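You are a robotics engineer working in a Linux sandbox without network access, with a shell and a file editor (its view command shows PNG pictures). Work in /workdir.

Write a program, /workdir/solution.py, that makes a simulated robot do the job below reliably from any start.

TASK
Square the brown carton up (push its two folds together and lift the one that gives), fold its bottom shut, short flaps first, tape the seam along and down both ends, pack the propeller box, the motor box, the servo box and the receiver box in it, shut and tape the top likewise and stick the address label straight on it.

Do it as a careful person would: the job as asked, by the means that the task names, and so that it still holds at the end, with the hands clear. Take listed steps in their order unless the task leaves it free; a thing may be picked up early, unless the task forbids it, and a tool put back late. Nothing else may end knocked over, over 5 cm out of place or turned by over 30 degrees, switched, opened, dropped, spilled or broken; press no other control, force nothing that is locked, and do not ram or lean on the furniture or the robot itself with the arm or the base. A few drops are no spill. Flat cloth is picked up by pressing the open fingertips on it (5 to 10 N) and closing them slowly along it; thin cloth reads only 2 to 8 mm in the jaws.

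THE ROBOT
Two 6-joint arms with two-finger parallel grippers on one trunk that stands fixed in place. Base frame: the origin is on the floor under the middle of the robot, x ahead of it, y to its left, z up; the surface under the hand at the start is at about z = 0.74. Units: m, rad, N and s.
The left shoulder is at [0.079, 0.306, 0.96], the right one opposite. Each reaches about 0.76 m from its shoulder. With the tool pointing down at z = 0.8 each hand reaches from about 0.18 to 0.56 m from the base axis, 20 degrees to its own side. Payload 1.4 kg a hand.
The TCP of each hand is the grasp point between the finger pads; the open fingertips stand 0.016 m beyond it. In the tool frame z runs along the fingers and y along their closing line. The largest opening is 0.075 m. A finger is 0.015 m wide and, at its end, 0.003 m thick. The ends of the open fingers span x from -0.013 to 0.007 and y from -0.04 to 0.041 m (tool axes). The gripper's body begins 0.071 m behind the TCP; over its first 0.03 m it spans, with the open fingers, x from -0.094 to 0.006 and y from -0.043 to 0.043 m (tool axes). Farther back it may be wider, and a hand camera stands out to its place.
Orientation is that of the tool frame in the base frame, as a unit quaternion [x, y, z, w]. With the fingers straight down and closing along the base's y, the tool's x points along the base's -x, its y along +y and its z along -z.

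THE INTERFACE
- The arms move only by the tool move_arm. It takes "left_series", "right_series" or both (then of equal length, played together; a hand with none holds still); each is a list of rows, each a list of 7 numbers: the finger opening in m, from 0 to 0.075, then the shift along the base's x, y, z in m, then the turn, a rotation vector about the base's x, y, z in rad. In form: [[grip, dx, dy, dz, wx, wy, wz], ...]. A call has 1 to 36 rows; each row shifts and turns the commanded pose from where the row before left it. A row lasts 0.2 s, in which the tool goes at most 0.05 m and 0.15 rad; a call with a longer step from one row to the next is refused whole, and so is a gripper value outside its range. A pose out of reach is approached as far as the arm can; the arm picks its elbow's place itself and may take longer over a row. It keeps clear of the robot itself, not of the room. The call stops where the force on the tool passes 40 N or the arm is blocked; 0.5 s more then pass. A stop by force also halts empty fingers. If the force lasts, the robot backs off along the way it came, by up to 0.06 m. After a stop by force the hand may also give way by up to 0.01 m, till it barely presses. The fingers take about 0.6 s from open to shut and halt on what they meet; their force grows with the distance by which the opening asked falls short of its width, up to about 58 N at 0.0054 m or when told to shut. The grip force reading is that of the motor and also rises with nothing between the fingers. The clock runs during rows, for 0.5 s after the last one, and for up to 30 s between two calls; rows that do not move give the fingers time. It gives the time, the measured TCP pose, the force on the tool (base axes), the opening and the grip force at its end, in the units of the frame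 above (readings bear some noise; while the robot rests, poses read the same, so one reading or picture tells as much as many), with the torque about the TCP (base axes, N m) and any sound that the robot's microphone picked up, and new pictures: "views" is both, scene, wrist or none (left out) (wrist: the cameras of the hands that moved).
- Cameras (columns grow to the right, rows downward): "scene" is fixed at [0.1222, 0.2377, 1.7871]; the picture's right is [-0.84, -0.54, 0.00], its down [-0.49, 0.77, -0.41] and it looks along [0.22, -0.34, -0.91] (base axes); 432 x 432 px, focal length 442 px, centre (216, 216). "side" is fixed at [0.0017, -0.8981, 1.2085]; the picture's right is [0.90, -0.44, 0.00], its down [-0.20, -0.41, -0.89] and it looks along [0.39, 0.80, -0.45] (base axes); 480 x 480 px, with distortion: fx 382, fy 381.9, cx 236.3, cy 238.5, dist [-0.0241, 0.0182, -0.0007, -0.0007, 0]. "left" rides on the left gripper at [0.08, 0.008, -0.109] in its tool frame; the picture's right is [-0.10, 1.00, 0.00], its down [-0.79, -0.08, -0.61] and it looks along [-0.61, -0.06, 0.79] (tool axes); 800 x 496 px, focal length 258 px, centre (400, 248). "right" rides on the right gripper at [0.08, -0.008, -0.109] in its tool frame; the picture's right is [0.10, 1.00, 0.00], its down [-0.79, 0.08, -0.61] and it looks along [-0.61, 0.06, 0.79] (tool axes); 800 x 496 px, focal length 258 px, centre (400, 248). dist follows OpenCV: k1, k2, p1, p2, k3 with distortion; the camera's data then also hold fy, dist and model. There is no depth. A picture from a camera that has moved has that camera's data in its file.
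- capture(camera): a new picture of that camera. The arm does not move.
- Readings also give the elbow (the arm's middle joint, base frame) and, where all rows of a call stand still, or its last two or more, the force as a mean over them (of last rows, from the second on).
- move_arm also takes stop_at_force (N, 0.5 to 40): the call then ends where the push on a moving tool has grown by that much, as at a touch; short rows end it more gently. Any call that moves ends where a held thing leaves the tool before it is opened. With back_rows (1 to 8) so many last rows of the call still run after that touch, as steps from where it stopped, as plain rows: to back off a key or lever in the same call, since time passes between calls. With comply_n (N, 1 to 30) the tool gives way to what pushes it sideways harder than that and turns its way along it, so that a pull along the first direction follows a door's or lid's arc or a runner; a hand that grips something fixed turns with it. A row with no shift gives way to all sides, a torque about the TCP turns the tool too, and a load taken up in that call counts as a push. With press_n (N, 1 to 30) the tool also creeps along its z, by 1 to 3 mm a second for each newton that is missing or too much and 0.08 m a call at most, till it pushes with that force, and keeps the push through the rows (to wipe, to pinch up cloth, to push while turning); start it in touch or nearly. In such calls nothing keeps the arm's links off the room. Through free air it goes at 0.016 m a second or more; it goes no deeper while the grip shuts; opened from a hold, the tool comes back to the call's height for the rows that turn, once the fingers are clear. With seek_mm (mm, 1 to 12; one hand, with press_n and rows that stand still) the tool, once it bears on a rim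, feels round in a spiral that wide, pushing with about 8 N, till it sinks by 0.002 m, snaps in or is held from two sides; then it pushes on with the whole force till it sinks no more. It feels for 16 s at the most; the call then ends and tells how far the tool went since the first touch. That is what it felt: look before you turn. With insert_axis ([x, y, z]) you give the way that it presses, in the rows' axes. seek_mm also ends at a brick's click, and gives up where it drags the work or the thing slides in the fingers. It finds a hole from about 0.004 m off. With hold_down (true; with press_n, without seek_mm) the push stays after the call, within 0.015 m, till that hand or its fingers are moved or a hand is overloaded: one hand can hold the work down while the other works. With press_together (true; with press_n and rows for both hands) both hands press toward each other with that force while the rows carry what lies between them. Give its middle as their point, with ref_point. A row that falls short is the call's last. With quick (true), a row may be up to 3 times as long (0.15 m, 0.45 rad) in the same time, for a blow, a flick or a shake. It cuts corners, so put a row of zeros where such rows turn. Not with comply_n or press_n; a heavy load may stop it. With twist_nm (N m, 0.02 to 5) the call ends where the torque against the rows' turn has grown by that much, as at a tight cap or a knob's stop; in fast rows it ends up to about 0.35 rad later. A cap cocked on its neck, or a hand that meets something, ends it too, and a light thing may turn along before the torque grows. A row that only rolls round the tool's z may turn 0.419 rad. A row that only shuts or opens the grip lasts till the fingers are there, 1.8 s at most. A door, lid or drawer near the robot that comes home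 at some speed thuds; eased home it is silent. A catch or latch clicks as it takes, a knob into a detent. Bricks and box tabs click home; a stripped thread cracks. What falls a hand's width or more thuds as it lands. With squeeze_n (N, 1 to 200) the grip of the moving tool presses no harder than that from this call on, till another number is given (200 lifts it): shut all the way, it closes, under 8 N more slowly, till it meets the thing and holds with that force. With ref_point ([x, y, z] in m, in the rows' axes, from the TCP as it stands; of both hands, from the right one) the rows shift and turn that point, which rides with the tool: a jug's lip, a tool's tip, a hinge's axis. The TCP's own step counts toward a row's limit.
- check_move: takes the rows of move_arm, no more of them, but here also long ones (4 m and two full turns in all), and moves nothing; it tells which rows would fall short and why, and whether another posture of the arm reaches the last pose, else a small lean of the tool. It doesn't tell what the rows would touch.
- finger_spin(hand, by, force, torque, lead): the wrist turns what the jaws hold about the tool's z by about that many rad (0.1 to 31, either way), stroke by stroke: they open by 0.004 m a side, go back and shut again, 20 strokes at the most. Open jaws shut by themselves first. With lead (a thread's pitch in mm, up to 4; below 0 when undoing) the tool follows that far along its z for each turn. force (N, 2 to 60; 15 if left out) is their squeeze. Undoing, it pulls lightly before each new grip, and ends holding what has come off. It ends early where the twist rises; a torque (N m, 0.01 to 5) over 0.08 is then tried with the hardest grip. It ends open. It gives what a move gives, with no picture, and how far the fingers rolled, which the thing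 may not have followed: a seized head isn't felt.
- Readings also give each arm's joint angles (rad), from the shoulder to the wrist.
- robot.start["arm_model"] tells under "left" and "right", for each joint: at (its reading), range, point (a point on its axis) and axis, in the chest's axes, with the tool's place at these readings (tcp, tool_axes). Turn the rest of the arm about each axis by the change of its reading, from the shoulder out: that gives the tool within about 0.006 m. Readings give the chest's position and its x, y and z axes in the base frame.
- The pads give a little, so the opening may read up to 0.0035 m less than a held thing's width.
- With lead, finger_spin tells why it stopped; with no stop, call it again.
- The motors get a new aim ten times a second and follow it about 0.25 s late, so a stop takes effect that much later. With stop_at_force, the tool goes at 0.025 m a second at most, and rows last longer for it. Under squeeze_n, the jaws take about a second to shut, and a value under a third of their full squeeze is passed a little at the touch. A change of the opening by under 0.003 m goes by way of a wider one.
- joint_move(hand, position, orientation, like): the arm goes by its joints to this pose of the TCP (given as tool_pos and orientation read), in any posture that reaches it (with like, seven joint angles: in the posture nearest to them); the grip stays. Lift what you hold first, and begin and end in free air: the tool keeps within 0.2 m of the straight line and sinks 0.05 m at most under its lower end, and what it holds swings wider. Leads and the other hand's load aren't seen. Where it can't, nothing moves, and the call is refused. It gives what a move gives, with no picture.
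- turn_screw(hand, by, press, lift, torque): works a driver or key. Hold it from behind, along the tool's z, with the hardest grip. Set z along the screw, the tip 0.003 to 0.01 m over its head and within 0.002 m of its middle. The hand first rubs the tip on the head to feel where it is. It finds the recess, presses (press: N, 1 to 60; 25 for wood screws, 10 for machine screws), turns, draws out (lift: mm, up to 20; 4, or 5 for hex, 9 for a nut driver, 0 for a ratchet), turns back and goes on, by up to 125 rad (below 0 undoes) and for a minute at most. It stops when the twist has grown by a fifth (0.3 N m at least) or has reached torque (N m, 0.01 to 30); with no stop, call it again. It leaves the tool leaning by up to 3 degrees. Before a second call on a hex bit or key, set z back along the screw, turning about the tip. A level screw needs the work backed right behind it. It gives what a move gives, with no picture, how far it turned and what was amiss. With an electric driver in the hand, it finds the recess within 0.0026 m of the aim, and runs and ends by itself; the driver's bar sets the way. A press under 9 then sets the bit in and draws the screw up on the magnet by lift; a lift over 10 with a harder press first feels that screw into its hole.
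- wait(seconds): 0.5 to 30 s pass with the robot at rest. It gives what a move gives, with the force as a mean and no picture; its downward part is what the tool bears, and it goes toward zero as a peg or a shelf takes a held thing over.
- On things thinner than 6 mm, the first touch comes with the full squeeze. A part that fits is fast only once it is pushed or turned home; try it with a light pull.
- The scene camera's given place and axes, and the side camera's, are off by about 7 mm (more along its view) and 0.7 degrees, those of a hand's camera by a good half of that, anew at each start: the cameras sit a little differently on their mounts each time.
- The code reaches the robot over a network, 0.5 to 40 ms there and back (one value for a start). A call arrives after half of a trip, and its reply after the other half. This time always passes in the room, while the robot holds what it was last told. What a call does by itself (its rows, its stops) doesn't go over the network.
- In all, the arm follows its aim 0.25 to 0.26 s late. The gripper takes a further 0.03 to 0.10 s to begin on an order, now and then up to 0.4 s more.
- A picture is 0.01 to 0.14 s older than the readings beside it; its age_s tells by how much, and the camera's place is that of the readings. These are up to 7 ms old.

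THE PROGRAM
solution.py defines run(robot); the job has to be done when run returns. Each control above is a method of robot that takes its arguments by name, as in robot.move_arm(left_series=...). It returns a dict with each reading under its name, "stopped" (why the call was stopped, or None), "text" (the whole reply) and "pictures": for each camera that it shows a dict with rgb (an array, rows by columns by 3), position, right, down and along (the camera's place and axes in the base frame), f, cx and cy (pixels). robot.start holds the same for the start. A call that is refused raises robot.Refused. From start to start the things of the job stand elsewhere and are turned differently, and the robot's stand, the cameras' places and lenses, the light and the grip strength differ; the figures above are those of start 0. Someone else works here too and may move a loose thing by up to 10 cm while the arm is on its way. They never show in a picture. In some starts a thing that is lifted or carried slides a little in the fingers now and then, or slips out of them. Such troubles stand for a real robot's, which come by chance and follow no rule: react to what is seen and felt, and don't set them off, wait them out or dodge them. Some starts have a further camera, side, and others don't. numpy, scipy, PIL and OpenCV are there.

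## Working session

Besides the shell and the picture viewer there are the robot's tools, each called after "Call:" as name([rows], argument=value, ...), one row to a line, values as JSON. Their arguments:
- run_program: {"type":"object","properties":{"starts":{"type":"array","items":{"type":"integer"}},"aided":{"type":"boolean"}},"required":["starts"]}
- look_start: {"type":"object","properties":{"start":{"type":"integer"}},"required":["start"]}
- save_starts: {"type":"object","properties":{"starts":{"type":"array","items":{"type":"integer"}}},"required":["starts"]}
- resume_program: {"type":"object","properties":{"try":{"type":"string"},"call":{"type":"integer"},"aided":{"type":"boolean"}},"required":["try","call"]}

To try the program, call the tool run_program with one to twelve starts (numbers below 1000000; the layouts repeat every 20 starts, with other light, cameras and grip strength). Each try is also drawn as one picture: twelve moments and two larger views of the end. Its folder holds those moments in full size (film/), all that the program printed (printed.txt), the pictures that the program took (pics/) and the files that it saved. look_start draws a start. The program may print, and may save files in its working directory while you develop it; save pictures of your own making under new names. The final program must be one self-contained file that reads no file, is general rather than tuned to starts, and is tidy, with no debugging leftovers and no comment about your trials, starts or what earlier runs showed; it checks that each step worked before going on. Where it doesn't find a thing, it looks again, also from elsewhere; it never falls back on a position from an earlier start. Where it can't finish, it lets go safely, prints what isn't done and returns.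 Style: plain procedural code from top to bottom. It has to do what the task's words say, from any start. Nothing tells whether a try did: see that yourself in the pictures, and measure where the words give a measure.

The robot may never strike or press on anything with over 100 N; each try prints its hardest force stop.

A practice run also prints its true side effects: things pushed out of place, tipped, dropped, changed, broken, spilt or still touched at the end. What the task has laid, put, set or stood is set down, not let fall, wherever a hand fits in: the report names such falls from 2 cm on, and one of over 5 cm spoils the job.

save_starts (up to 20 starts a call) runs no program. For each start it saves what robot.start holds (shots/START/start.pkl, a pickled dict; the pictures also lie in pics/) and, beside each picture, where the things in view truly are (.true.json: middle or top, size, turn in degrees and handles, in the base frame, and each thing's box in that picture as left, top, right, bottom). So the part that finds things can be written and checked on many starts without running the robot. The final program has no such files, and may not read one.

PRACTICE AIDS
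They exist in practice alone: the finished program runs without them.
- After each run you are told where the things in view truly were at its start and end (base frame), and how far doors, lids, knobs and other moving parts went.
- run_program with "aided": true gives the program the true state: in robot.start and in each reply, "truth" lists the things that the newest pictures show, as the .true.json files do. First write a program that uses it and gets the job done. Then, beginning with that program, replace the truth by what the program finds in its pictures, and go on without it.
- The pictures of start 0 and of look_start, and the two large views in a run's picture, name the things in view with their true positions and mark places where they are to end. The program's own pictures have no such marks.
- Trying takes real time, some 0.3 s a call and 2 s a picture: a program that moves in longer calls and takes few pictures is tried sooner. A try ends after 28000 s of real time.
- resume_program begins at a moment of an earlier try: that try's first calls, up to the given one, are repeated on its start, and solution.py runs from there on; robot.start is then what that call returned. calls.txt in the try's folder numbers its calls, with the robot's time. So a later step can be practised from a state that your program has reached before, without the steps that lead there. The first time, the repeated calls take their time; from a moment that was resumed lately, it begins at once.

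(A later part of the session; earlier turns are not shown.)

View /workdir/tmp/m.png

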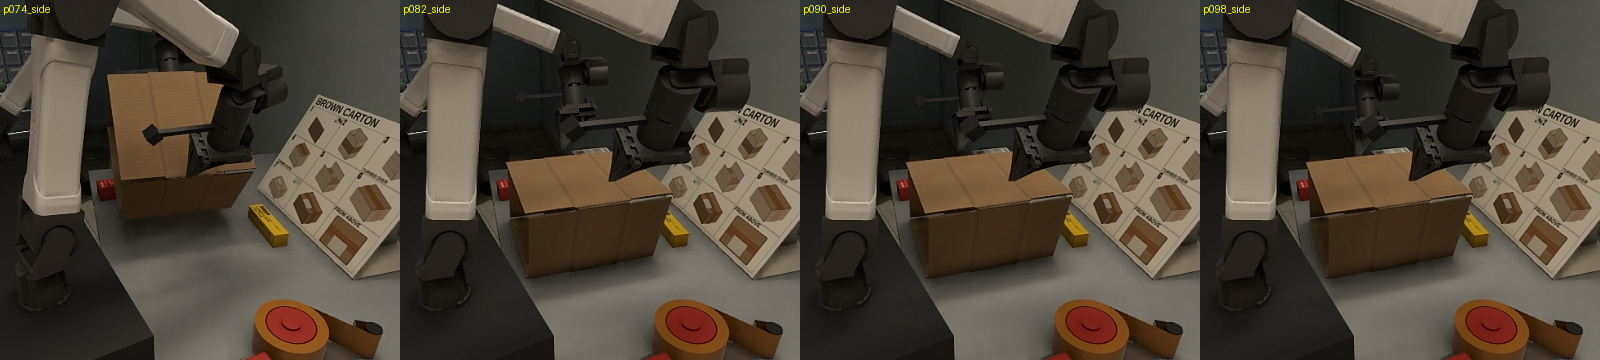

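```bash
cd /workdir; ls; ls dev runs; cat dev/core.py dev/cam.py dev/motion.py
```

```text
dev
pics
runs
shots
solution.py
start0
tmp
dev:
L
__pycache__
body.py
cam.py
core.py
data.py
devtools.py
fit.py
mont.py
motion.py
old
survey.py
t_cal.py
t_cal3.py
t_cal4.py
t_cal5.py
t_cal6.py
t_flat.py
t_vp.py

runs:
002_start0
003_start0
004_start7
005_start9
006_start2
006_start9
007_start0
007_start1
007_start2
007_start9
008_start2
009_start2
010_start2
011_start2
012_start2
013_start2
014_start2
015_start2
import numpy as np
import cv2
from scipy.spatial.transform import Rotation
from scipy.optimize import least_squares

TABLE = 0.74
OPEN = 0.075
HANDS = ("left", "right")
X, Y, Z = np.eye(3)
S = {}


def unit(v):
    v = np.asarray(v, float)
    return v / np.linalg.norm(v)


def turn(vec):
    return cv2.Rodrigues(np.asarray(vec, float))[0]


def rot(axis, degrees):
    return turn(unit(axis) * np.radians(degrees))


def rotvec(R):
    return Rotation.from_matrix(R).as_rotvec()


def pose(p, R=np.eye(3)):
    T = np.eye(4)
    T[:3, :3] = R
    T[:3, 3] = p
    return T


def inv(T):
    return pose(-T[:3, :3].T @ T[:3, 3], T[:3, :3].T)


def apply(T, points):
    return np.asarray(points, float) @ T[:3, :3].T + T[:3, 3]


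def shifted(T, d):
    return pose(T[:3, 3] + d, T[:3, :3])


def aim(z, x):
    """Tool axes with the fingers along z and the camera side toward x."""
    z = unit(z)
    y = unit(np.cross(z, x))
    return np.column_stack([np.cross(y, z), y, z])


def blend(A, B, s):
    return pose(A[:3, 3] + s * (B[:3, 3] - A[:3, 3]), turn(s * rotvec(B[:3, :3] @ A[:3, :3].T)) @ A[:3, :3])


def apart(A, B):
    return np.linalg.norm(B[:3, 3] - A[:3, 3]), np.linalg.norm(rotvec(B[:3, :3] @ A[:3, :3].T))


BASE = {"left": np.array([0.06, 0.3, 0.96]), "right": np.array([0.06, -0.3, 0.96])}
WRIST = np.array([-0.0445, 0.0, -0.1665])
UPPER, FORE, KINK, NECK = 0.264, 0.2523, 0.2403, 0.074
LIMITS = np.array([[-2.5, 2.5], [-1.536, 2.059], [0.035, 3.054], [-1.536, 1.536], [-1.536, 1.536], [-2.059, 2.059]])


def joints(hand, T):
    """Joint angles for a tool pose, and how far (rad) they stay from their ends; below 0 it is out of reach."""
    w = apply(T, WRIST) - BASE[hand]
    yaw = np.arctan2(w[1], w[0])
    R = turn(-yaw * Z) @ T[:3, :3]
    side = np.arcsin(np.clip(R[1, 2], -1, 1))
    pitch = np.arctan2(R[0, 2], R[2, 2])
    if pitch < -0.5:
        pitch += 2 * np.pi
    local = (turn(pitch * Y) @ turn(-side * X)).T @ R
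    roll = np.arctan2(local[1, 0], local[0, 0])
    r = np.hypot(w[0], w[1]) - 0.02 - NECK * np.sin(pitch)
    h = w[2] - NECK * np.cos(pitch)
    c = (r * r + h * h - UPPER ** 2 - FORE ** 2) / (2 * UPPER * FORE)
    bend = np.arccos(np.clip(c, -1, 1))
    shoulder = np.arctan2(r, h) - np.arctan2(FORE * np.sin(bend), UPPER + FORE * np.cos(bend))
    q = np.array([yaw, shoulder, bend + KINK, pitch - shoulder - bend - KINK, side, roll])
    room = min((q - LIMITS[:, 0]).min(), (LIMITS[:, 1] - q).min(), (0.97 - c) * 2)
    return q, room


def links(hand, q):
    """Shoulder, elbow, the two wrist points and the tool pose for these joint angles."""
    Rz = turn(q[0] * Z)
    shoulder = BASE[hand] + Rz @ (0.02 * X)
    elbow = shoulder + Rz @ turn(q[1] * Y) @ (UPPER * Z)
    first = elbow + Rz @ turn((q[1] + q[2] - KINK) * Y) @ (FORE * Z)
    R = Rz @ turn((q[1] + q[2] + q[3]) * Y)
    second = first + R @ (NECK * Z)
    R = R @ turn(-q[4] * X) @ turn(q[5] * Z)
    return shoulder, elbow, first, second, pose(second - R @ WRIST, R)


def jacobian(hand, q):
    """How the TCP's place and turn change with each joint."""
    T = links(hand, q)[-1]
    near = [links(hand, q + 1e-5 * e)[-1] for e in np.eye(6)]
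    return np.column_stack([np.r_[N[:3, 3] - T[:3, 3], rotvec(N[:3, :3] @ T[:3, :3].T)] / 1e-5 for N in near])
from core import *


def view_of(picture):
    """A picture with its camera's pose as a matrix."""
    R = np.column_stack([picture["right"], picture["down"], picture["along"]])
    u, _, vt = np.linalg.svd(R)
    return dict(rgb=picture["rgb"], T=pose(picture["position"], u @ vt), f=picture["f"], fy=picture.get("fy", picture["f"]),
                c=np.array([picture["cx"], picture["cy"]]) - 0.5, dist=picture.get("dist"))


def project(view, points, T=None):
    T = view["T"] if T is None else T
    p = (np.asarray(points, float) - T[:3, 3]) @ T[:3, :3]
    n = p[..., :2] / np.maximum(p[..., 2:], 0.005)
    if view["dist"] is not None:
        r2 = np.minimum((n ** 2).sum(-1, keepdims=True), 2)
        n = n * (1 + view["dist"][0] * r2 + view["dist"][1] * r2 * r2)
    return n * [view["f"], view["fy"]] + view["c"]


def on_plane(view, pixels, height):
    n = (np.asarray(pixels, float) - view["c"]) / [view["f"], view["fy"]]
    rays = np.concatenate([n, np.ones(n.shape[:-1] + (1,))], -1) @ view["T"][:3, :3].T
    return view["T"][:3, 3] + rays * ((height - view["T"][2, 3]) / np.minimum(rays[..., 2:], -1e-3))


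def sample(image, pixels):
    p = np.asarray(pixels, np.float32)
    flat = p.reshape(-1, p.shape[-2], 2) if p.ndim > 2 else p[None]
    out = cv2.remap(image, flat[..., 0], flat[..., 1], cv2.INTER_LINEAR, borderMode=cv2.BORDER_REPLICATE)
    return out.reshape(p.shape[:-1] + image.shape[2:])
from cam import *


class Trouble(Exception):
    """A step did not work."""


def as_read(hand, reading=None):
    r = reading or S["reading"]
    return pose(r[hand + "_tool_pos"], Rotation.from_quat(r[hand + "_orientation"]).as_matrix())


def truly(hand, T, error):
    """Where the tool is when it reads T. error holds six joint offsets and a shift."""
    return shifted(links(hand, joints(hand, T)[0] + error[:6])[-1], error[6:])


def to_read(hand, T):
    error = S["error"][hand]
    return links(hand, joints(hand, shifted(T, -error[6:]))[0] - error[:6])[-1]


def measured(hand):
    return truly(hand, as_read(hand), S["error"][hand])


def force(hand):
    return np.array(S["reading"][hand + "_force"])


def gap(hand):
    return S["reading"][hand + "_finger_gap"]


def aimed(hand):
    return truly(hand, S["sent"][hand], S["error"][hand])


def begin(robot):
    S.update(robot=robot, reading=robot.start, error={h: np.zeros(9) for h in HANDS}, grey={})
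    S["sent"] = {h: as_read(h) for h in HANDS}
    S["grip"] = {h: min(OPEN, gap(h)) for h in HANDS}
    S["mount"] = {h: inv(as_read(h)) @ view_of(robot.start["pictures"][h])["T"] for h in HANDS}
    S["mount"].update({c: view_of(p)["T"] for c, p in robot.start["pictures"].items() if c not in HANDS})


def line(A, B, speed=0.2, spin=0.62):
    """The poses, one a row, that lead from A to B."""
    d, a = apart(A, B)
    n = max(1, int(np.ceil(max(d / (0.2 * speed), a / (0.2 * spin)) - 1e-6)))
    return [blend(A, B, (i + 1) / n) for i in range(n)]


def route(hand, stops, speed=0.2, spin=0.62):
    rows, last = [], aimed(hand)
    for T in stops:
        rows += line(last, T, speed, spin)
        last = T
    return rows


def play(paths, grips=None, **options):
    """Play one pose a row for each hand in paths. Tells whether all rows ran."""
    n = max(len(p) for p in paths.values())
    paths = {h: list(p) + [p[-1]] * (n - len(p)) for h, p in paths.items()}
    grips = {h: np.broadcast_to((grips or {}).get(h, S["grip"][h]), n) for h in paths}
    for h, path in paths.items():
        if min(joints(h, T)[1] for T in path) < -0.08:
            raise Trouble(f"the {h} hand cannot reach that far")
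    for i in range(0, n, 36):
        series = {}
        for h, path in paths.items():
            rows, last = [], S["sent"][h]
            for T, g in zip(path[i:i + 36], grips[h][i:]):
                T = to_read(h, T)
                d, a = apart(last, T)
                T = blend(last, T, min(1, 0.0499 / (d + 1e-9), 0.1499 / (a + 1e-9)))
                rows.append([float(v) for v in (g, *(T[:3, 3] - last[:3, 3]), *rotvec(T[:3, :3] @ last[:3, :3].T))])
                last = T
            series[h + "_series"] = rows
            S["sent"][h], S["grip"][h] = last, rows[-1][0]
        S["reading"] = r = S["robot"].move_arm(**series, **options)
        if r["stopped"] or "short by" in r["text"]:
            for h in paths:
                S["sent"][h] = as_read(h)
            return False
    return True


def go(hand, *stops, grip=None, speed=0.2, spin=0.62, **options):
    return play({hand: route(hand, stops, speed, spin)}, None if grip is None else {hand: grip}, **options)


def go_both(left, right, grips=None, speed=0.2, spin=0.62, **options):
    """Take both hands through their lists of poses, in step."""
    paths, last = {h: [] for h in HANDS}, {h: aimed(h) for h in HANDS}
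    for pair in zip(left, right):
        n = max(len(line(last[h], T, speed, spin)) for h, T in zip(HANDS, pair))
        for h, T in zip(HANDS, pair):
            paths[h] += [blend(last[h], T, (i + 1) / n) for i in range(n)]
            last[h] = T
    return play(paths, grips, **options)


def settle(goals, within=0.002, tries=2):
    """Correct what the soft joints leave short of these poses. Gives each hand's lead, the shift that its aim needs."""
    for _ in range(tries):
        paths = {}
        for h, T in goals.items():
            now, A = measured(h), aimed(h)
            d, a = apart(now, T)
            if d > within or a > 0.03:
                paths[h] = line(A, pose(A[:3, 3] + T[:3, 3] - now[:3, 3], T[:3, :3] @ now[:3, :3].T @ A[:3, :3]))
        if paths:
            play(paths)
    return {h: aimed(h)[:3, 3] - T[:3, 3] for h, T in goals.items()}


def tip(point, R):
    """The tool pose that has the fingertips' middle at this point."""
    return pose(point - R @ [-0.0025, 0, 0.016], R)


STIFF = np.array([250, 250, 200, 12, 14, 9])


def bearing(hand, T, push, point=(-0.0025, 0, 0.016)):
    """The aim that makes the soft arm stand at T while that point of the tool pushes with this force."""
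    q = joints(hand, T)[0]
    return links(hand, q + jacobian(hand, q).T @ np.r_[push, np.cross(T[:3, :3] @ point, push)] / STIFF)[-1]
```

```bash
cd /workdir; cat dev/survey.py dev/devtools.py; cat solution.py
```

```text
from fit import *
from motion import *

BEAM = cuboid((-0.07, -0.44, 0.79), (0.158, 0.44, 0.862))
POST = barrel((-0.047, 0, 0.86), (-0.047, 0, 1.7), 0.03)
TIPS = np.array([[0.005, -0.039, 0.015], [0.005, 0.039, 0.015]])


def frame(x, y, yaw, z=TABLE):
    return pose([x, y, z], turn(yaw * Z))


def look(camera):
    """A new picture with its corrected camera pose, its colour measures and a mask of the robot."""
    return seen(camera, S["robot"].capture(camera=camera)["pictures"][camera])


def seen(camera, picture):
    view = view_of(picture)
    view["camera"] = camera
    view["T"] = measured(camera) @ S["mount"][camera] if camera in HANDS else S["mount"][camera]
    prepare(view, S["grey"].get(camera))
    others = [p for h in HANDS if h != camera for p in arm_parts(h, measured(h), gap(h))]
    view["hidden"] = paint(view, others + [BEAM, POST], 16 if camera in HANDS else 5)
    if camera in HANDS:
        view["read"] = as_read(camera)
        view["hidden"] |= paint(view, [apply(measured(camera), p) for p in hand_parts(camera, gap(camera))[:6]], 14)
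    return view


def flat_faces():
    """The upper layer of the flat carton. Its middle is the origin, y points to the left fold, x to the top flaps."""
    left, slot = (LONG + WIDE) / 2 + 0.0016, (LONG - WIDE) / 2

    def quad(y0, y1, x0, x1):
        return [[x, y, np.interp(y, [slot, left], [0.0135, 0.007])] for x, y in ((x0, y0), (x0, y1), (x1, y1), (x1, y0))]

    faces = [quad(slot, left, -0.047, 0.047), quad(-left, slot, -HIGH / 2, HIGH / 2)]
    for s in (-1, 1):
        faces += [quad(slot + 0.0033, left - 0.0037, s * 0.047, s * 0.1358), quad(0.0037 - left, slot - 0.0033, s * HIGH / 2, s * 0.1358)]
    return np.array(faces)


def table_map(view, image, height, step=0.005):
    """The picture laid out on a level plane: its values, where they are known, and the places of the cells."""
    cells = np.dstack([*np.meshgrid(np.arange(-0.05, 0.9, step), np.arange(-0.85, 0.5, step), indexing="ij")])
    cells = np.dstack([cells, np.full(cells.shape[:2], height)])
    px = project(view, cells)
    known = ((cells - view["T"][:3, 3]) @ view["T"][:3, 2] > 0.03) & ((px > 1) & (px < np.array(image.shape[1::-1]) - 2)).all(-1)
    return sample(image, px), known & (sample(view["hidden"], px) == 0), cells


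def match_flat(view, near=None):
    """The place (x, y, yaw) where the flat carton's outline best covers the brown of a picture, and how well."""
    like, known, cells = table_map(view, view["card"][..., 1], TABLE + 0.01)
    vote = ((2 * like - 1) * known).astype(np.float32)
    allowed = (cells[..., 0] > 0.15) & (cells[..., 0] < 0.7) & (np.abs(cells[..., 1]) < 0.5)
    if near is not None:
        allowed &= np.linalg.norm(cells[..., :2] - near[:2], axis=-1) < 0.13
    grid = np.dstack(np.meshgrid(*[np.arange(-58, 59) * 0.005] * 2, indexing="ij"))
    best = (-np.inf,)
    for yaw in np.radians(np.arange(-45, 46, 3)) if near is None else near[2] + np.radians(np.arange(-15, 16, 3)):
        beyond = (np.abs(grid @ turn(yaw * Z)[:2, :2]) - [0.1358, 0.205]).max(-1)
        kernel = np.where(beyond < 0, np.where(beyond > -0.025, 1, 0.3), np.where(beyond < 0.025, -1, 0)).astype(np.float32)
        score = np.where(allowed, cv2.filter2D(vote, -1, kernel / np.abs(kernel).sum(), borderType=cv2.BORDER_CONSTANT), -1)
        k = np.unravel_index(score.argmax(), score.shape)
        if score[k] > best[0]:
            best = (score[k], np.array([*cells[k][:2], yaw]))
    return best[1], best[0]


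def find_flat(view):
    place, score = match_flat(view)
    place, _, tally = fit_outline(lambda x: (apply(frame(*x), flat_faces()), [view["T"]]), place, [0.02, 0.02, 0.1], [view], (6, 4, 3, 2))
    return place, score, tally[0]


def sweep(hand, q0, q1):
    """The rows that take the arm from one set of joint angles to another."""
    fine = [links(hand, q0 + s * (q1 - q0))[-1] for s in np.linspace(0, 1, 13)]
    n = int(np.ceil(12 * max(max(d / 0.046, a / 0.14) for d, a in map(apart, fine, fine[1:])))) or 1
    return [links(hand, q0 + s * (q1 - q0))[-1] for s in np.arange(1, n + 1) / n]


def parking(hand):
    return pose([0.27, 0.42 if hand == "left" else -0.5, 0.98], aim([0.15, 0, -1], -X))


def viewpoints(hand, K, count):
    """Joint angles, as unlike as may be, from which the hand's camera sees the flat carton at K, with free ways between them."""
    def roomy(T):
        P = np.vstack(arm_parts(hand, T, OPEN)[:-2])
        return (P[:, 2].min() > 0.845 and apply(inv(K), P)[:, 0].max() < 0.24 and np.maximum(P[:, 0] - 0.19, P[:, 2] - 0.9).min() > 0
                and np.hypot(P[:, 0] + 0.047, P[:, 1]).min() > 0.14 and (P[:, 1].max() < 0.24 if hand == "right" else P[:, 1].min() > -0.32))

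    chance, pool = np.random.default_rng(0), []
    for _ in range(2500):
        d = chance.uniform([-0.25, -0.33, 0.19], [0.15, 0.33, 0.42])
        R = aim(-d, Y) @ rot(Z, chance.uniform(0, 360)) @ rot(X, chance.uniform(-30, 0)) @ rot(Y, chance.uniform(-25, 25))
        T = pose(K[:3, 3] + d, R) @ inv(S["mount"][hand])
        q, room = joints(hand, T)
        if np.linalg.norm(d) < 0.45 and room > 0.12 and roomy(T):
            pool.append(q)
    home = joints(hand, parking(hand))[0]
    pool, chosen = np.array(pool), []
    while len(chosen) < count and len(pool):
        spread = np.min([np.linalg.norm((pool - q) * [2, 2, 2, 1, 1.3, 0.5], axis=1) for q in chosen or [home]], 0)
        k = spread.argmax() if chosen else spread.argmin()
        if all(roomy(links(hand, q + s * (pool[k] - q))[-1]) for q in chosen + [home] for s in (0.3, 0.7)):
            chosen.append(pool[k])
        pool = np.delete(pool, k, 0)
    order = [home]
    while chosen:
        order.append(chosen.pop(np.argmin([np.abs(q - order[-1]).max() for q in chosen])))
    return order[1:]


def sight(view, place):
    """The camera's pose relative to the flat carton, with its covariance, or None if the outline does not fit."""
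    faces = flat_faces()
    T = inv(frame(*match_flat(view, place)[0])) @ view["T"]
    wide = view["camera"] in HANDS
    x, C, tally = fit_outline(lambda x: (faces, [T @ nudge(x)]), np.zeros(6), [0.03] * 3 + [0.1 if wide else 0.03] * 3, [view],
                              (24, 18, 12, 8, 5, 3, 3, 2) if wide else (4, 3, 2, 2))
    if tally[0, 1] > max(30, 0.6 * tally[0, 0]):
        return view["camera"], view.get("read"), T @ nudge(x), C


def fingertips(hand, views):
    """Where the corners of the open fingertips show in the hand's camera, or None."""
    red = np.percentile([v["rgb"][..., 0] for v in views], 75, axis=0).astype(np.float32)
    tips = []
    for u, v in project(views[0], TIPS, S["mount"][hand]):
        x0, y0 = int(u) - 28, int(v) - 32
        patch = cv2.resize(red[y0:y0 + 64, x0:x0 + 56], None, fx=4, fy=4, interpolation=cv2.INTER_CUBIC)
        dark, light = np.percentile(patch[-40:], 15), np.median(patch[:40])
        if light < 1.8 * dark:
            return None
        labels = cv2.connectedComponents((patch < 0.45 * dark + 0.55 * light).astype(np.uint8))[1]
        ys, xs = np.nonzero(labels == np.bincount(labels[-1][labels[-1] > 0]).argmax())
        if ys.min() < 8:
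            return None
        tips.append([x0 + (xs[ys < ys.min() + 8].mean() + 0.5) / 4 - 0.5, y0 + ys.min() / 4 - 0.5])
    return views[0], np.array(tips)


def calibrate(sightings, tips, place, mounts):
    """Fit the arms' errors, the cameras' mounts and the carton's place to the sightings."""
    cameras = (*HANDS, "scene")
    spread = np.r_[[0.1, 0.1, 0.3], [0.015, 0.015, 0.02, 0.045, 0.03, 0.05, 0.005, 0.005, 0.005] * 2,
                   ([0.004] * 3 + [0.007] * 3) * 2, [0.008] * 3 + [0.012] * 3]
    slack = np.diag([0.0012] * 3 + [0.005] * 3) ** 2
    whiten = [np.linalg.inv(np.linalg.cholesky(C + slack * (c in HANDS))) for c, _, _, C in sightings]
    middle = {h: pose([0.33, BASE[h][1] / 2, 0.87], aim(-Z, -X)) for h in HANDS}

    def split(y):
        x = y * spread
        error = {h: np.r_[e[:6], e[6:] + (middle[h] - truly(h, middle[h], e))[:3, 3] + e[6:]] for h, e in zip(HANDS, x[3:21].reshape(2, 9))}
        return place + x[:3], error, {c: mounts[c] @ nudge(n) for c, n in zip(cameras, x[21:].reshape(3, 6))}

    def misses(y):
        at, error, mount = split(y)
        out = []
        for (c, read, T, _), W in zip(sightings, whiten):
            D = inv(frame(*at) @ T) @ (truly(c, read, error[c]) @ mount[c] if c in HANDS else mount[c])
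            out.append(W @ np.r_[D[:3, 3], rotvec(D[:3, :3])])
        out += [(project(t[0], TIPS, mount[h]) - t[1]).ravel() / 1.2 for h, t in tips.items() if t]
        return np.concatenate(out + [y])

    y = np.zeros(len(spread))
    for step in range(4):
        r = misses(y)
        if step < 2:
            J = np.column_stack([(misses(y + 1e-3 * e) - r) / 1e-3 for e in np.eye(len(y))])
        misfit = np.sqrt((r[:6 * len(sightings)].reshape(-1, 6) ** 2).mean(1))
        weight = np.ones(len(r))
        weight[:6 * len(sightings)] = np.repeat(1 / np.sqrt(1 + (step > 0) * (misfit / 2) ** 4), 6)
        y -= np.linalg.lstsq(J * weight[:, None], r * weight, rcond=None)[0]
    at, S["error"], mount = split(y)
    S["mount"].update(mount)
    return at, misfit


def survey(count=8):
    """Look at the flat carton from many sides to learn how the arms and cameras truly stand. Gives the carton's place."""
    mounts = dict(S["mount"])
    go_both([parking("left")], [parking("right")], {h: OPEN for h in HANDS})
    scene = look("scene")
    S["grey"]["scene"] = scene["grey"]
    guess = place = find_flat(scene)[0]
    sightings, tips = [s for s in [sight(scene, place)] if s], {}
    for hand in HANDS:
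        views = []
        for q in viewpoints(hand, frame(*place), count):
            play({hand: sweep(hand, joints(hand, aimed(hand))[0], q)})
            views.append(look(hand))
            found = sight(views[-1], place)
            if found:
                sightings.append(found)
                place, misfit = calibrate(sightings, tips, guess, mounts)
            print(hand, bool(found), place, np.round(misfit, 1))
        S["grey"][hand] = np.median([v["grey"] for v in views], 0)
        tips[hand] = fingertips(hand, views)
        play({hand: sweep(hand, joints(hand, aimed(hand))[0], joints(hand, parking(hand))[0])})
    place, misfit = calibrate(sightings, tips, guess, mounts)
    print(place, np.round(misfit, 1), {h: t and t[1] for h, t in tips.items()})
    for c in mounts:
        D = inv(mounts[c]) @ S["mount"][c]
        print(c, np.round(S["error"].get(c, 0) * np.r_[[57.3] * 6, [1e3] * 3], 1), np.round(D[:3, 3] * 1e3, 1), np.round(np.degrees(rotvec(D[:3, :3])), 2))
    return place
"""Development only: logging wrapper round the robot, checkpoints."""
import pickle, time, os, sys, glob, numpy as np
from core import *
from motion import *
np.set_printoptions(precision=4, suppress=True, linewidth=200)
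KNOWN=('t','stops so far','left_','right_','chest','truth','pictures','text','stopped','taken','left joints allow','right joints allow')
class Logged:
    def __init__(s, robot):
        s.r=robot; s.out=open('log.txt','w',buffering=1); s.std=sys.stdout; sys.stdout=s.out; s.start=robot.start; s.Refused=robot.Refused; s.log=[]; s.n=0; s.t0=time.time(); s.quiet=False
    def keep(s,name,kw,r):
        e={k:v for k,v in r.items() if k!='pictures'}
        e['pictures']={c:{k:v for k,v in p.items() if k!='rgb'} for c,p in r.get('pictures',{}).items()}
        if 'truth' in r:
            S['truth']=r['truth']; S.setdefault('known',{}).update({t['name']:t for t in r['truth']})
        with open('log.pkl','ab') as f: pickle.dump((s.n,name,kw,e,{k:v for k,v in S.items() if k not in('robot','reading','truth')}),f)
        for c,p in r.get('pictures',{}).items(): cv2.imwrite(f'p{s.n:03d}_{c}.png',p['rgb'][...,::-1],[cv2.IMWRITE_PNG_COMPRESSION,1])
    def __getattr__(s,name):
        f=getattr(s.r,name)
        def g(**kw):
            r=f(**kw); s.n+=1; s.keep(name,kw,r)
            if name!='capture':
                extra={k:v for k,v in r.items() if not (k=='t' or k.startswith(KNOWN[1:]))}
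                out=f"#{s.n} t={r.get('t')} "
                for h in HANDS:
                    if h+'_series' in kw or kw.get('hand')==h:
                        T=truly(h,as_read(h,r),S['error'][h]); A=aimed(h)
                        out+=f"{h[0].upper()} e={np.round((T[:3,3]-A[:3,3])*1000).astype(int)} a={np.degrees(apart(A,T)[1]):.1f} F={np.round(r[h+'_force']).astype(int)} g={r[h+'_finger_gap']} "
                if r.get('stopped'): out+=' STOP '+str(r['stopped']).replace('the force on the tool ','').replace('stopped in ','').split(';')[0][:90]
                if extra: out+=' '+str(extra)
                if not s.quiet or extra or r.get('stopped'): print(out)
            return r
        return g
def thing(name):
    return S['known'].get(name)
def angles(tag=''):
    if 'truth' not in S: return
    print('   ',tag,' '.join(sorted(''.join(w[0] for w in t['name'].split()[2:4]).upper()+'=%d'%t['now'] for t in S['truth'] if 'now' in t)), [v for k,v in (thing('brown carton') or {}).items() if k in('centre','yaw','tilt')])
def snap(*cams):
    out=[S['robot'].capture(camera=c) for c in cams if c in S['mount']]
    print('    pics',S['robot'].n,cams)
def mark(tag):
    S['mark']=tag; S['reading']=S['robot'].wait(seconds=0.5)
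    print('== MARK',tag,'call',S['robot'].n,'wall %.0f'%(time.time()-S['robot'].t0))
def boot(robot,run=None,call=None):
    """Begin afresh, or pick up S from that call of that run."""
    L=Logged(robot); r=robot.start
    if run:
        with open(sorted(glob.glob(f'/workdir/runs/{run}*'))[0]+'/log.pkl','rb') as f:
            while True:
                e=pickle.load(f)
                if e[0]==call: break
        S.update(e[4]); S.setdefault('place',np.array([0.3827,-0.122,-0.2183])); S.update(robot=L,reading=r); L.n=call
        print('resumed; off by',[np.round(np.subtract(r[h+'_tool_pos'],e[3].get(h+'_tool_pos',r[h+'_tool_pos']))*1e3,1) for h in HANDS])
    else: begin(L)
    L.keep('start',{},r)
def st(tag='',cam='scene'):
    snap(cam); c=thing('brown carton'); K=frame0()
    print('      ',tag,'wall',thing('brown carton left wall')['now'],c['centre'],c['yaw'],c['tilt'],*[np.round(apply(inv(K)@measured(h),[-0.0025,0,0.016])*1e3).astype(int) for h in HANDS],' '.join(sorted(''.join(w[0] for w in t['name'].split()[2:4]).upper()+'=%d'%t['now'] for t in S['truth'] if 'flap' in t['name'] and abs(t['now'])>=1)))
def frame0():
    x,y,yaw=S['place']; return pose([x,y,TABLE],turn(yaw*Z))
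import sys; sys.path.insert(0,'/workdir/dev')
from devtools import *
from survey import *
def run(robot):
    boot(robot,'014',71); K=frame(*S['place']); c,a=K[:3,0],K[:3,1]
    RL=rot(c,-32)@aim(-Z,-c); RR=rot(c,30)@aim(-Z,-c)
    P=lambda y,z:apply(K,[0,y,z])
    go('left',tip(P(0.235,0.03),RL),tip(P(0.24,0.21),RL),speed=0.1); st('left away'); snap('side')
    go('left',tip(P(0.12,0.2),RL),speed=0.1); go('left',bearing('left',tip(P(0.12,0.177),RL),-4*Z),speed=0.03); st('on top')
    go('right',shifted(aimed('right'),-0.05*a),tip(P(-0.15,0.22),RR)); st('right away')
    def top(d,F,up=0): t=np.radians(d); return bearing('left',tip(P(0.12-0.17*np.cos(t),0.007+0.17*np.sin(t)+up),RL),-F*Z)
    for most in (115,130,145):
        go('left',*[top(d,3) for d in np.linspace(90,most,6)],speed=0.06); st(('bent',most)); snap('side')
        go('left',*[top(d,3) for d in np.linspace(most,90,6)],speed=0.06); st('back')
        go('left',top(90,0,0.02),speed=0.05); st('free')
        if thing('brown carton left wall')['now']<70: return
        go('left',top(90,3),speed=0.05)
```

```bash
cd /workdir; cat dev/body.py dev/fit.py dev/mont.py dev/L
```

```text
from cam import *


def cuboid(lo, hi):
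    return np.array([[x, y, z] for x in (lo[0], hi[0]) for y in (lo[1], hi[1]) for z in (lo[2], hi[2])], float)


def barrel(a, b, radius, n=8):
    R = aim(np.subtract(b, a), [0.31, 0.52, 0.79])
    ring = radius * np.array([np.cos(t) * R[:, 0] + np.sin(t) * R[:, 1] for t in np.arange(n) * 2 * np.pi / n])
    return np.vstack([ring + a, ring + b])


def hand_parts(hand, opening):
    """Convex pieces of a hand, as corner points in the tool frame."""
    parts = []
    for s in (-1, 1):
        g = opening / 2
        parts.append(np.array([[x, s * (g + y), z] for x, y, z in (
            (0.006, 0, 0.016), (-0.011, 0, 0.016), (0.006, 0.003, 0.016), (-0.011, 0.003, 0.016), (0.006, 0.008, -0.008),
            (0.006, 0, -0.06), (0.006, 0.022, -0.06), (-0.05, 0, -0.045), (-0.05, 0.022, -0.06), (-0.05, 0, -0.06))]))
        parts.append(cuboid((-0.094, s * (g - 0.015), -0.067), (0.006, s * (g + 0.022), -0.056)))
    parts.append(cuboid((-0.078, -0.043, -0.093), (-0.011, 0.043, -0.064)))
    parts.append(barrel((-0.0445, 0, -0.09), (-0.0445, 0, -0.2), 0.031))
    y = 0.008 if hand == "left" else -0.008
    parts.append(barrel((0.083, y, -0.112), (0.1, y, -0.134), 0.018))
    parts.append(barrel((0.09, y, -0.125), (-0.02, 0, -0.14), 0.006, 4))
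    return parts


def arm_parts(hand, T, opening):
    """Convex pieces of a whole arm in the base frame, for this tool pose."""
    q = joints(hand, T)[0]
    shoulder, elbow, first, second, _ = links(hand, q)
    across = turn(q[0] * Z) @ Y
    out = -np.cross(across, unit(second - first))
    bent = elbow + 0.06 * np.cross(unit(first - elbow), across)
    return [apply(T, p) for p in hand_parts(hand, opening)] + [
        barrel(second + 0.03 * out, second + 0.078 * out, 0.033), barrel(first, second + 0.04 * out - 0.03 * unit(second - first), 0.03),
        barrel(first - 0.035 * across, first + 0.035 * across, 0.035), barrel(first, bent, 0.038),
        barrel(elbow, bent, 0.05), barrel(shoulder, elbow, 0.042)]


def paint(view, parts, grow=0, T=None):
    """The picture's mask of these convex pieces."""
    T = view["T"] if T is None else T
    mask = np.zeros(view["rgb"].shape[:2], np.uint8)
    for part in parts:
        part = part[(part - T[:3, 3]) @ T[:3, 2] > 0.015]
        if len(part) > 2:
            cv2.fillConvexPoly(mask, cv2.convexHull(np.clip(project(view, part, T), -4000, 4000).round().astype(np.int32)), 1)
    return cv2.dilate(mask, cv2.getStructuringElement(cv2.MORPH_ELLIPSE, (2 * grow + 1,) * 2)) if grow else mask
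from body import *

LONG, WIDE, HIGH, BOARD, FLAP = 0.24, 0.17, 0.101, 0.0035, 0.085


def prepare(view, grey=None):
    """Add white-balanced colour measures to a view. grey is the table's colour in this camera."""
    rgb = cv2.GaussianBlur(view["rgb"].astype(np.float32), (0, 0), 0.6)
    if grey is None:
        spots = np.array([[x, y, TABLE] for x in np.arange(0.22, 0.62, 0.01) for y in np.arange(-0.5, 0.2, 0.01)])
        spots = spots[(spots - view["T"][:3, 3]) @ view["T"][:3, 2] > 0.03]
        px = project(view, spots)
        px = px[((px > 0) & (px < np.array(rgb.shape[1::-1]) - 1)).all(1)]
        c = sample(rgb, px) + 1
        warm = np.log(c[:, 0] / c[:, 2])
        c = c[(c[:, 1] > 0.8 * np.median(c[:, 1])) & (np.abs(np.log(c[:, 0] * c[:, 2] / c[:, 1] ** 2)) < 0.2) & (warm > -0.1)]
        warm = np.log(c[:, 0] / c[:, 2])
        grey = np.median(c[warm < np.percentile(warm, 10) + 0.15], 0)
    view["grey"] = grey
    view["lin"] = lin = (rgb / grey).astype(np.float32)
    log = np.log(lin + 0.03)
    view["u"], view["w"] = u, w = log[..., 0] - log[..., 1], log[..., 1] - log[..., 2]
    warm = lin[..., 0] - lin[..., 2]
    view["card"] = np.dstack([warm, ramp(u, 0.08, 0.16) * ramp(w, 0.08, 0.18) * ramp(w - u, -0.25, -0.1) * ramp(w - 2 * u, 0.45, 0.25) * ramp(warm, 0.1, 0.2)])
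    return view


def ramp(x, a, b):
    return np.clip((x - a) / (b - a), 0, 1).astype(np.float32)


def rim_samples(view, T, faces, hidden, step=7):
    """Points on the outline of these quadrilaterals as seen from T: face, corner, and part of the way to the next."""
    scale = 3
    px = project(view, faces, T)
    front = (((faces - T[:3, 3]) @ T[:3, 2]) > 0.01).all(1)
    h, w = hidden.shape
    cover = np.zeros((h * scale, w * scale), np.uint8)
    for face, quad, whole in zip(faces, px, front):
        if not whole:
            fine = np.linspace(face, np.roll(face, -1, 0), 30).reshape(-1, 3)
            quad = project(view, fine[(fine - T[:3, 3]) @ T[:3, 2] > 0.01], T)
        if len(quad) > 2:
            cv2.fillConvexPoly(cover, cv2.convexHull(((quad + 0.5) * scale).astype(np.int32)), 1)
    picks = []
    for i, face in enumerate(faces):
        for k in range(4):
            n = int(np.clip(np.linalg.norm(px[i, k] - px[i, (k + 1) % 4]) / step, 2, 60))
            picks += [(i, k, t) for t in (np.arange(n) + 0.5) / n]
    picks = np.array(picks)
    i, k = picks[:, 0].astype(int), picks[:, 1].astype(int)
    P = rim_points(faces, picks)
    p = project(view, P, T)
    along = project(view, P + 1e-3 * (faces[i, (k + 1) % 4] - faces[i, k]), T) - p
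    normal = along[:, ::-1] * [1, -1] / (np.linalg.norm(along, axis=1, keepdims=True) + 1e-12)
    inward = project(view, P + 1e-2 * (faces[i].mean(1) - P), T) - p
    normal *= np.where((normal * inward).sum(1) > 0, -1, 1)[:, None]
    ok = ((P - T[:3, 3]) @ T[:3, 2] > 0.02) & ((p > 3) & (p < [w - 4, h - 4])).all(1)
    ok &= sample(cover, (p + 1.5 * normal + 0.5) * scale) == 0
    ok &= sample(cover, (p - 2 * normal + 0.5) * scale) == 1
    ok &= sample(hidden, p) == 0
    return picks[ok], p[ok], normal[ok]


def rim_points(faces, picks):
    i, k, t = picks[:, 0].astype(int), picks[:, 1].astype(int), picks[:, 2:]
    return faces[i, k] * (1 - t) + faces[i, (k + 1) % 4] * t


def find_rim(image, hidden, p, normal, reach):
    """Where, along each normal, the thing ends. image holds a colour contrast and how like the thing each pixel is."""
    d = np.arange(-reach - 3, reach + 3.01, 0.5)
    px = p[:, None] + d[:, None] * normal[:, None]
    level, like = np.moveaxis(sample(image, px), -1, 0)
    blind = (sample(hidden, px) > 0) | ((px < 1) | (px > np.array(hidden.shape[::-1]) - 2)).any(-1)
    n = len(d) - 12
    inside = sum(level[:, j:j + n] for j in (1, 2, 3, 4)) / 4
    outside = sum(level[:, j:j + n] for j in (8, 9, 10, 11)) / 4
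    score = (inside - outside) / (np.abs(inside) + 0.1) * like[:, 2:2 + n] * ~(blind[:, :n] | blind[:, 12:])
    best = (score * np.exp(-0.5 * (d[6:-6] / reach) ** 2)).argmax(1)
    rows = np.arange(len(p))[:, None]
    near = best[:, None] + np.arange(2, 11)
    slope = np.maximum(level[rows, near - 1] - level[rows, near + 1], 0) ** 2 + 1e-9
    return (slope * d[near]).sum(1) / slope.sum(1), ramp(score[rows[:, 0], best], 0.2, 0.45)


def fit_outline(scene, x, spread, views, reaches, key="card"):
    """Fit x so that the faces of scene(x) = (faces, camera poses) have the outline that the views show.

    Returns x, its covariance, and for each view the rim points expected and those found where expected."""
    start, x, spread = np.array(x, float), np.array(x, float), np.array(spread, float)
    for reach in reaches:
        faces, cameras = scene(x)
        found = []
        for view, T in zip(views, cameras):
            picks, p, normal = rim_samples(view, T, faces, view["hidden"])
            shift, weight = find_rim(view[key], view["hidden"], p, normal, reach) if len(p) else (np.zeros(0),) * 2
            found.append((picks, p + shift[:, None] * normal, normal, weight))

        def misses(x):
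            faces, cameras = scene(x)
            return [((project(v, rim_points(faces, f[0]), T) - f[1]) * f[2]).sum(1) for v, T, f in zip(views, cameras, found)]

        weight = np.concatenate([f[3] for f in found])
        now = np.concatenate(misses(x))
        J = np.column_stack([(np.concatenate(misses(x + 1e-3 * e)) - now) / 1e-3 for e in np.diag(spread)])
        step = np.zeros(len(x))
        for scale in (reach / 2, reach / 3, reach / 4, reach / 4):
            w = weight / (1 + ((now + J @ step) / scale) ** 2) ** 2 / max(1, reach / 4) ** 2
            H = J.T @ (w[:, None] * J) + np.eye(len(x))
            step = -np.linalg.solve(H, J.T @ (w * now) + (x - start) / spread)
        x = x + step * spread
    tally = np.array([(len(m), ((np.abs(m) < 1.5) & (f[3] > 0.3)).sum()) for m, f in zip(misses(x), found)])
    return x, np.linalg.inv(H) * np.outer(spread, spread), tally


def nudge(x):
    return pose(x[:3], turn(x[3:6]))
"""mont.py RUN cols width item...  item = number[:x0,y0,x1,y1] ; wrist pictures are turned by 180 degrees"""
import sys,glob
from PIL import Image, ImageDraw
run=sorted(glob.glob(f'/workdir/runs/{int(sys.argv[1]):03d}_*'))[0] if sys.argv[1].isdigit() else sorted(glob.glob('/workdir/runs/*'))[-1]
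cols=int(sys.argv[2]); W=int(sys.argv[3]); ims=[]
items=sys.argv[4:]
if len(items)==1 and items[0].split(':')[0] in('scene','side','left','right','all'):
    cam,_,cr=items[0].partition(':')
    items=[f.split('/')[-1][:-4]+':'+cr for f in sorted(glob.glob(run+'/p[0-9]*.png')) if (cam=='all' or cam in f.split('/')[-1]) and 'p000' not in f]
for it in items:
    n,_,crop=it.partition(':')
    fs=sorted(glob.glob(f'{run}/p{int(n):03d}_*.png')) if n.isdigit() else sorted(glob.glob(f'{run}/pics/{n}*.png')+glob.glob(f'{run}/{n}*.png'))
    for f in fs:
        im=Image.open(f).convert('RGB')
        if im.width==800: im=im.rotate(180)
        if crop: im=im.crop([int(v) for v in crop.split(',')])
        im=im.resize((W,int(im.height*W/im.width)),Image.LANCZOS)
        ImageDraw.Draw(im).text((3,3),f.split('/')[-1][:-4],fill=(255,255,0)); ims.append(im)
rows=[ims[i:i+cols] for i in range(0,len(ims),cols)]
M=Image.new('RGB',(W*cols,sum(max(i.height for i in r) for r in rows))); y=0
for r in rows:
    for k,i in enumerate(r): M.paste(i,(k*W,y))
    y+=max(i.height for i in r)
M.save('/workdir/tmp/m.png'); print(M.size)
#!/bin/bash
d=$(ls -d /workdir/runs/${1:-*}* | tail -1); grep -v "^left True\|^right True\|^    pics" $d/log.txt | cut -c1-260
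```

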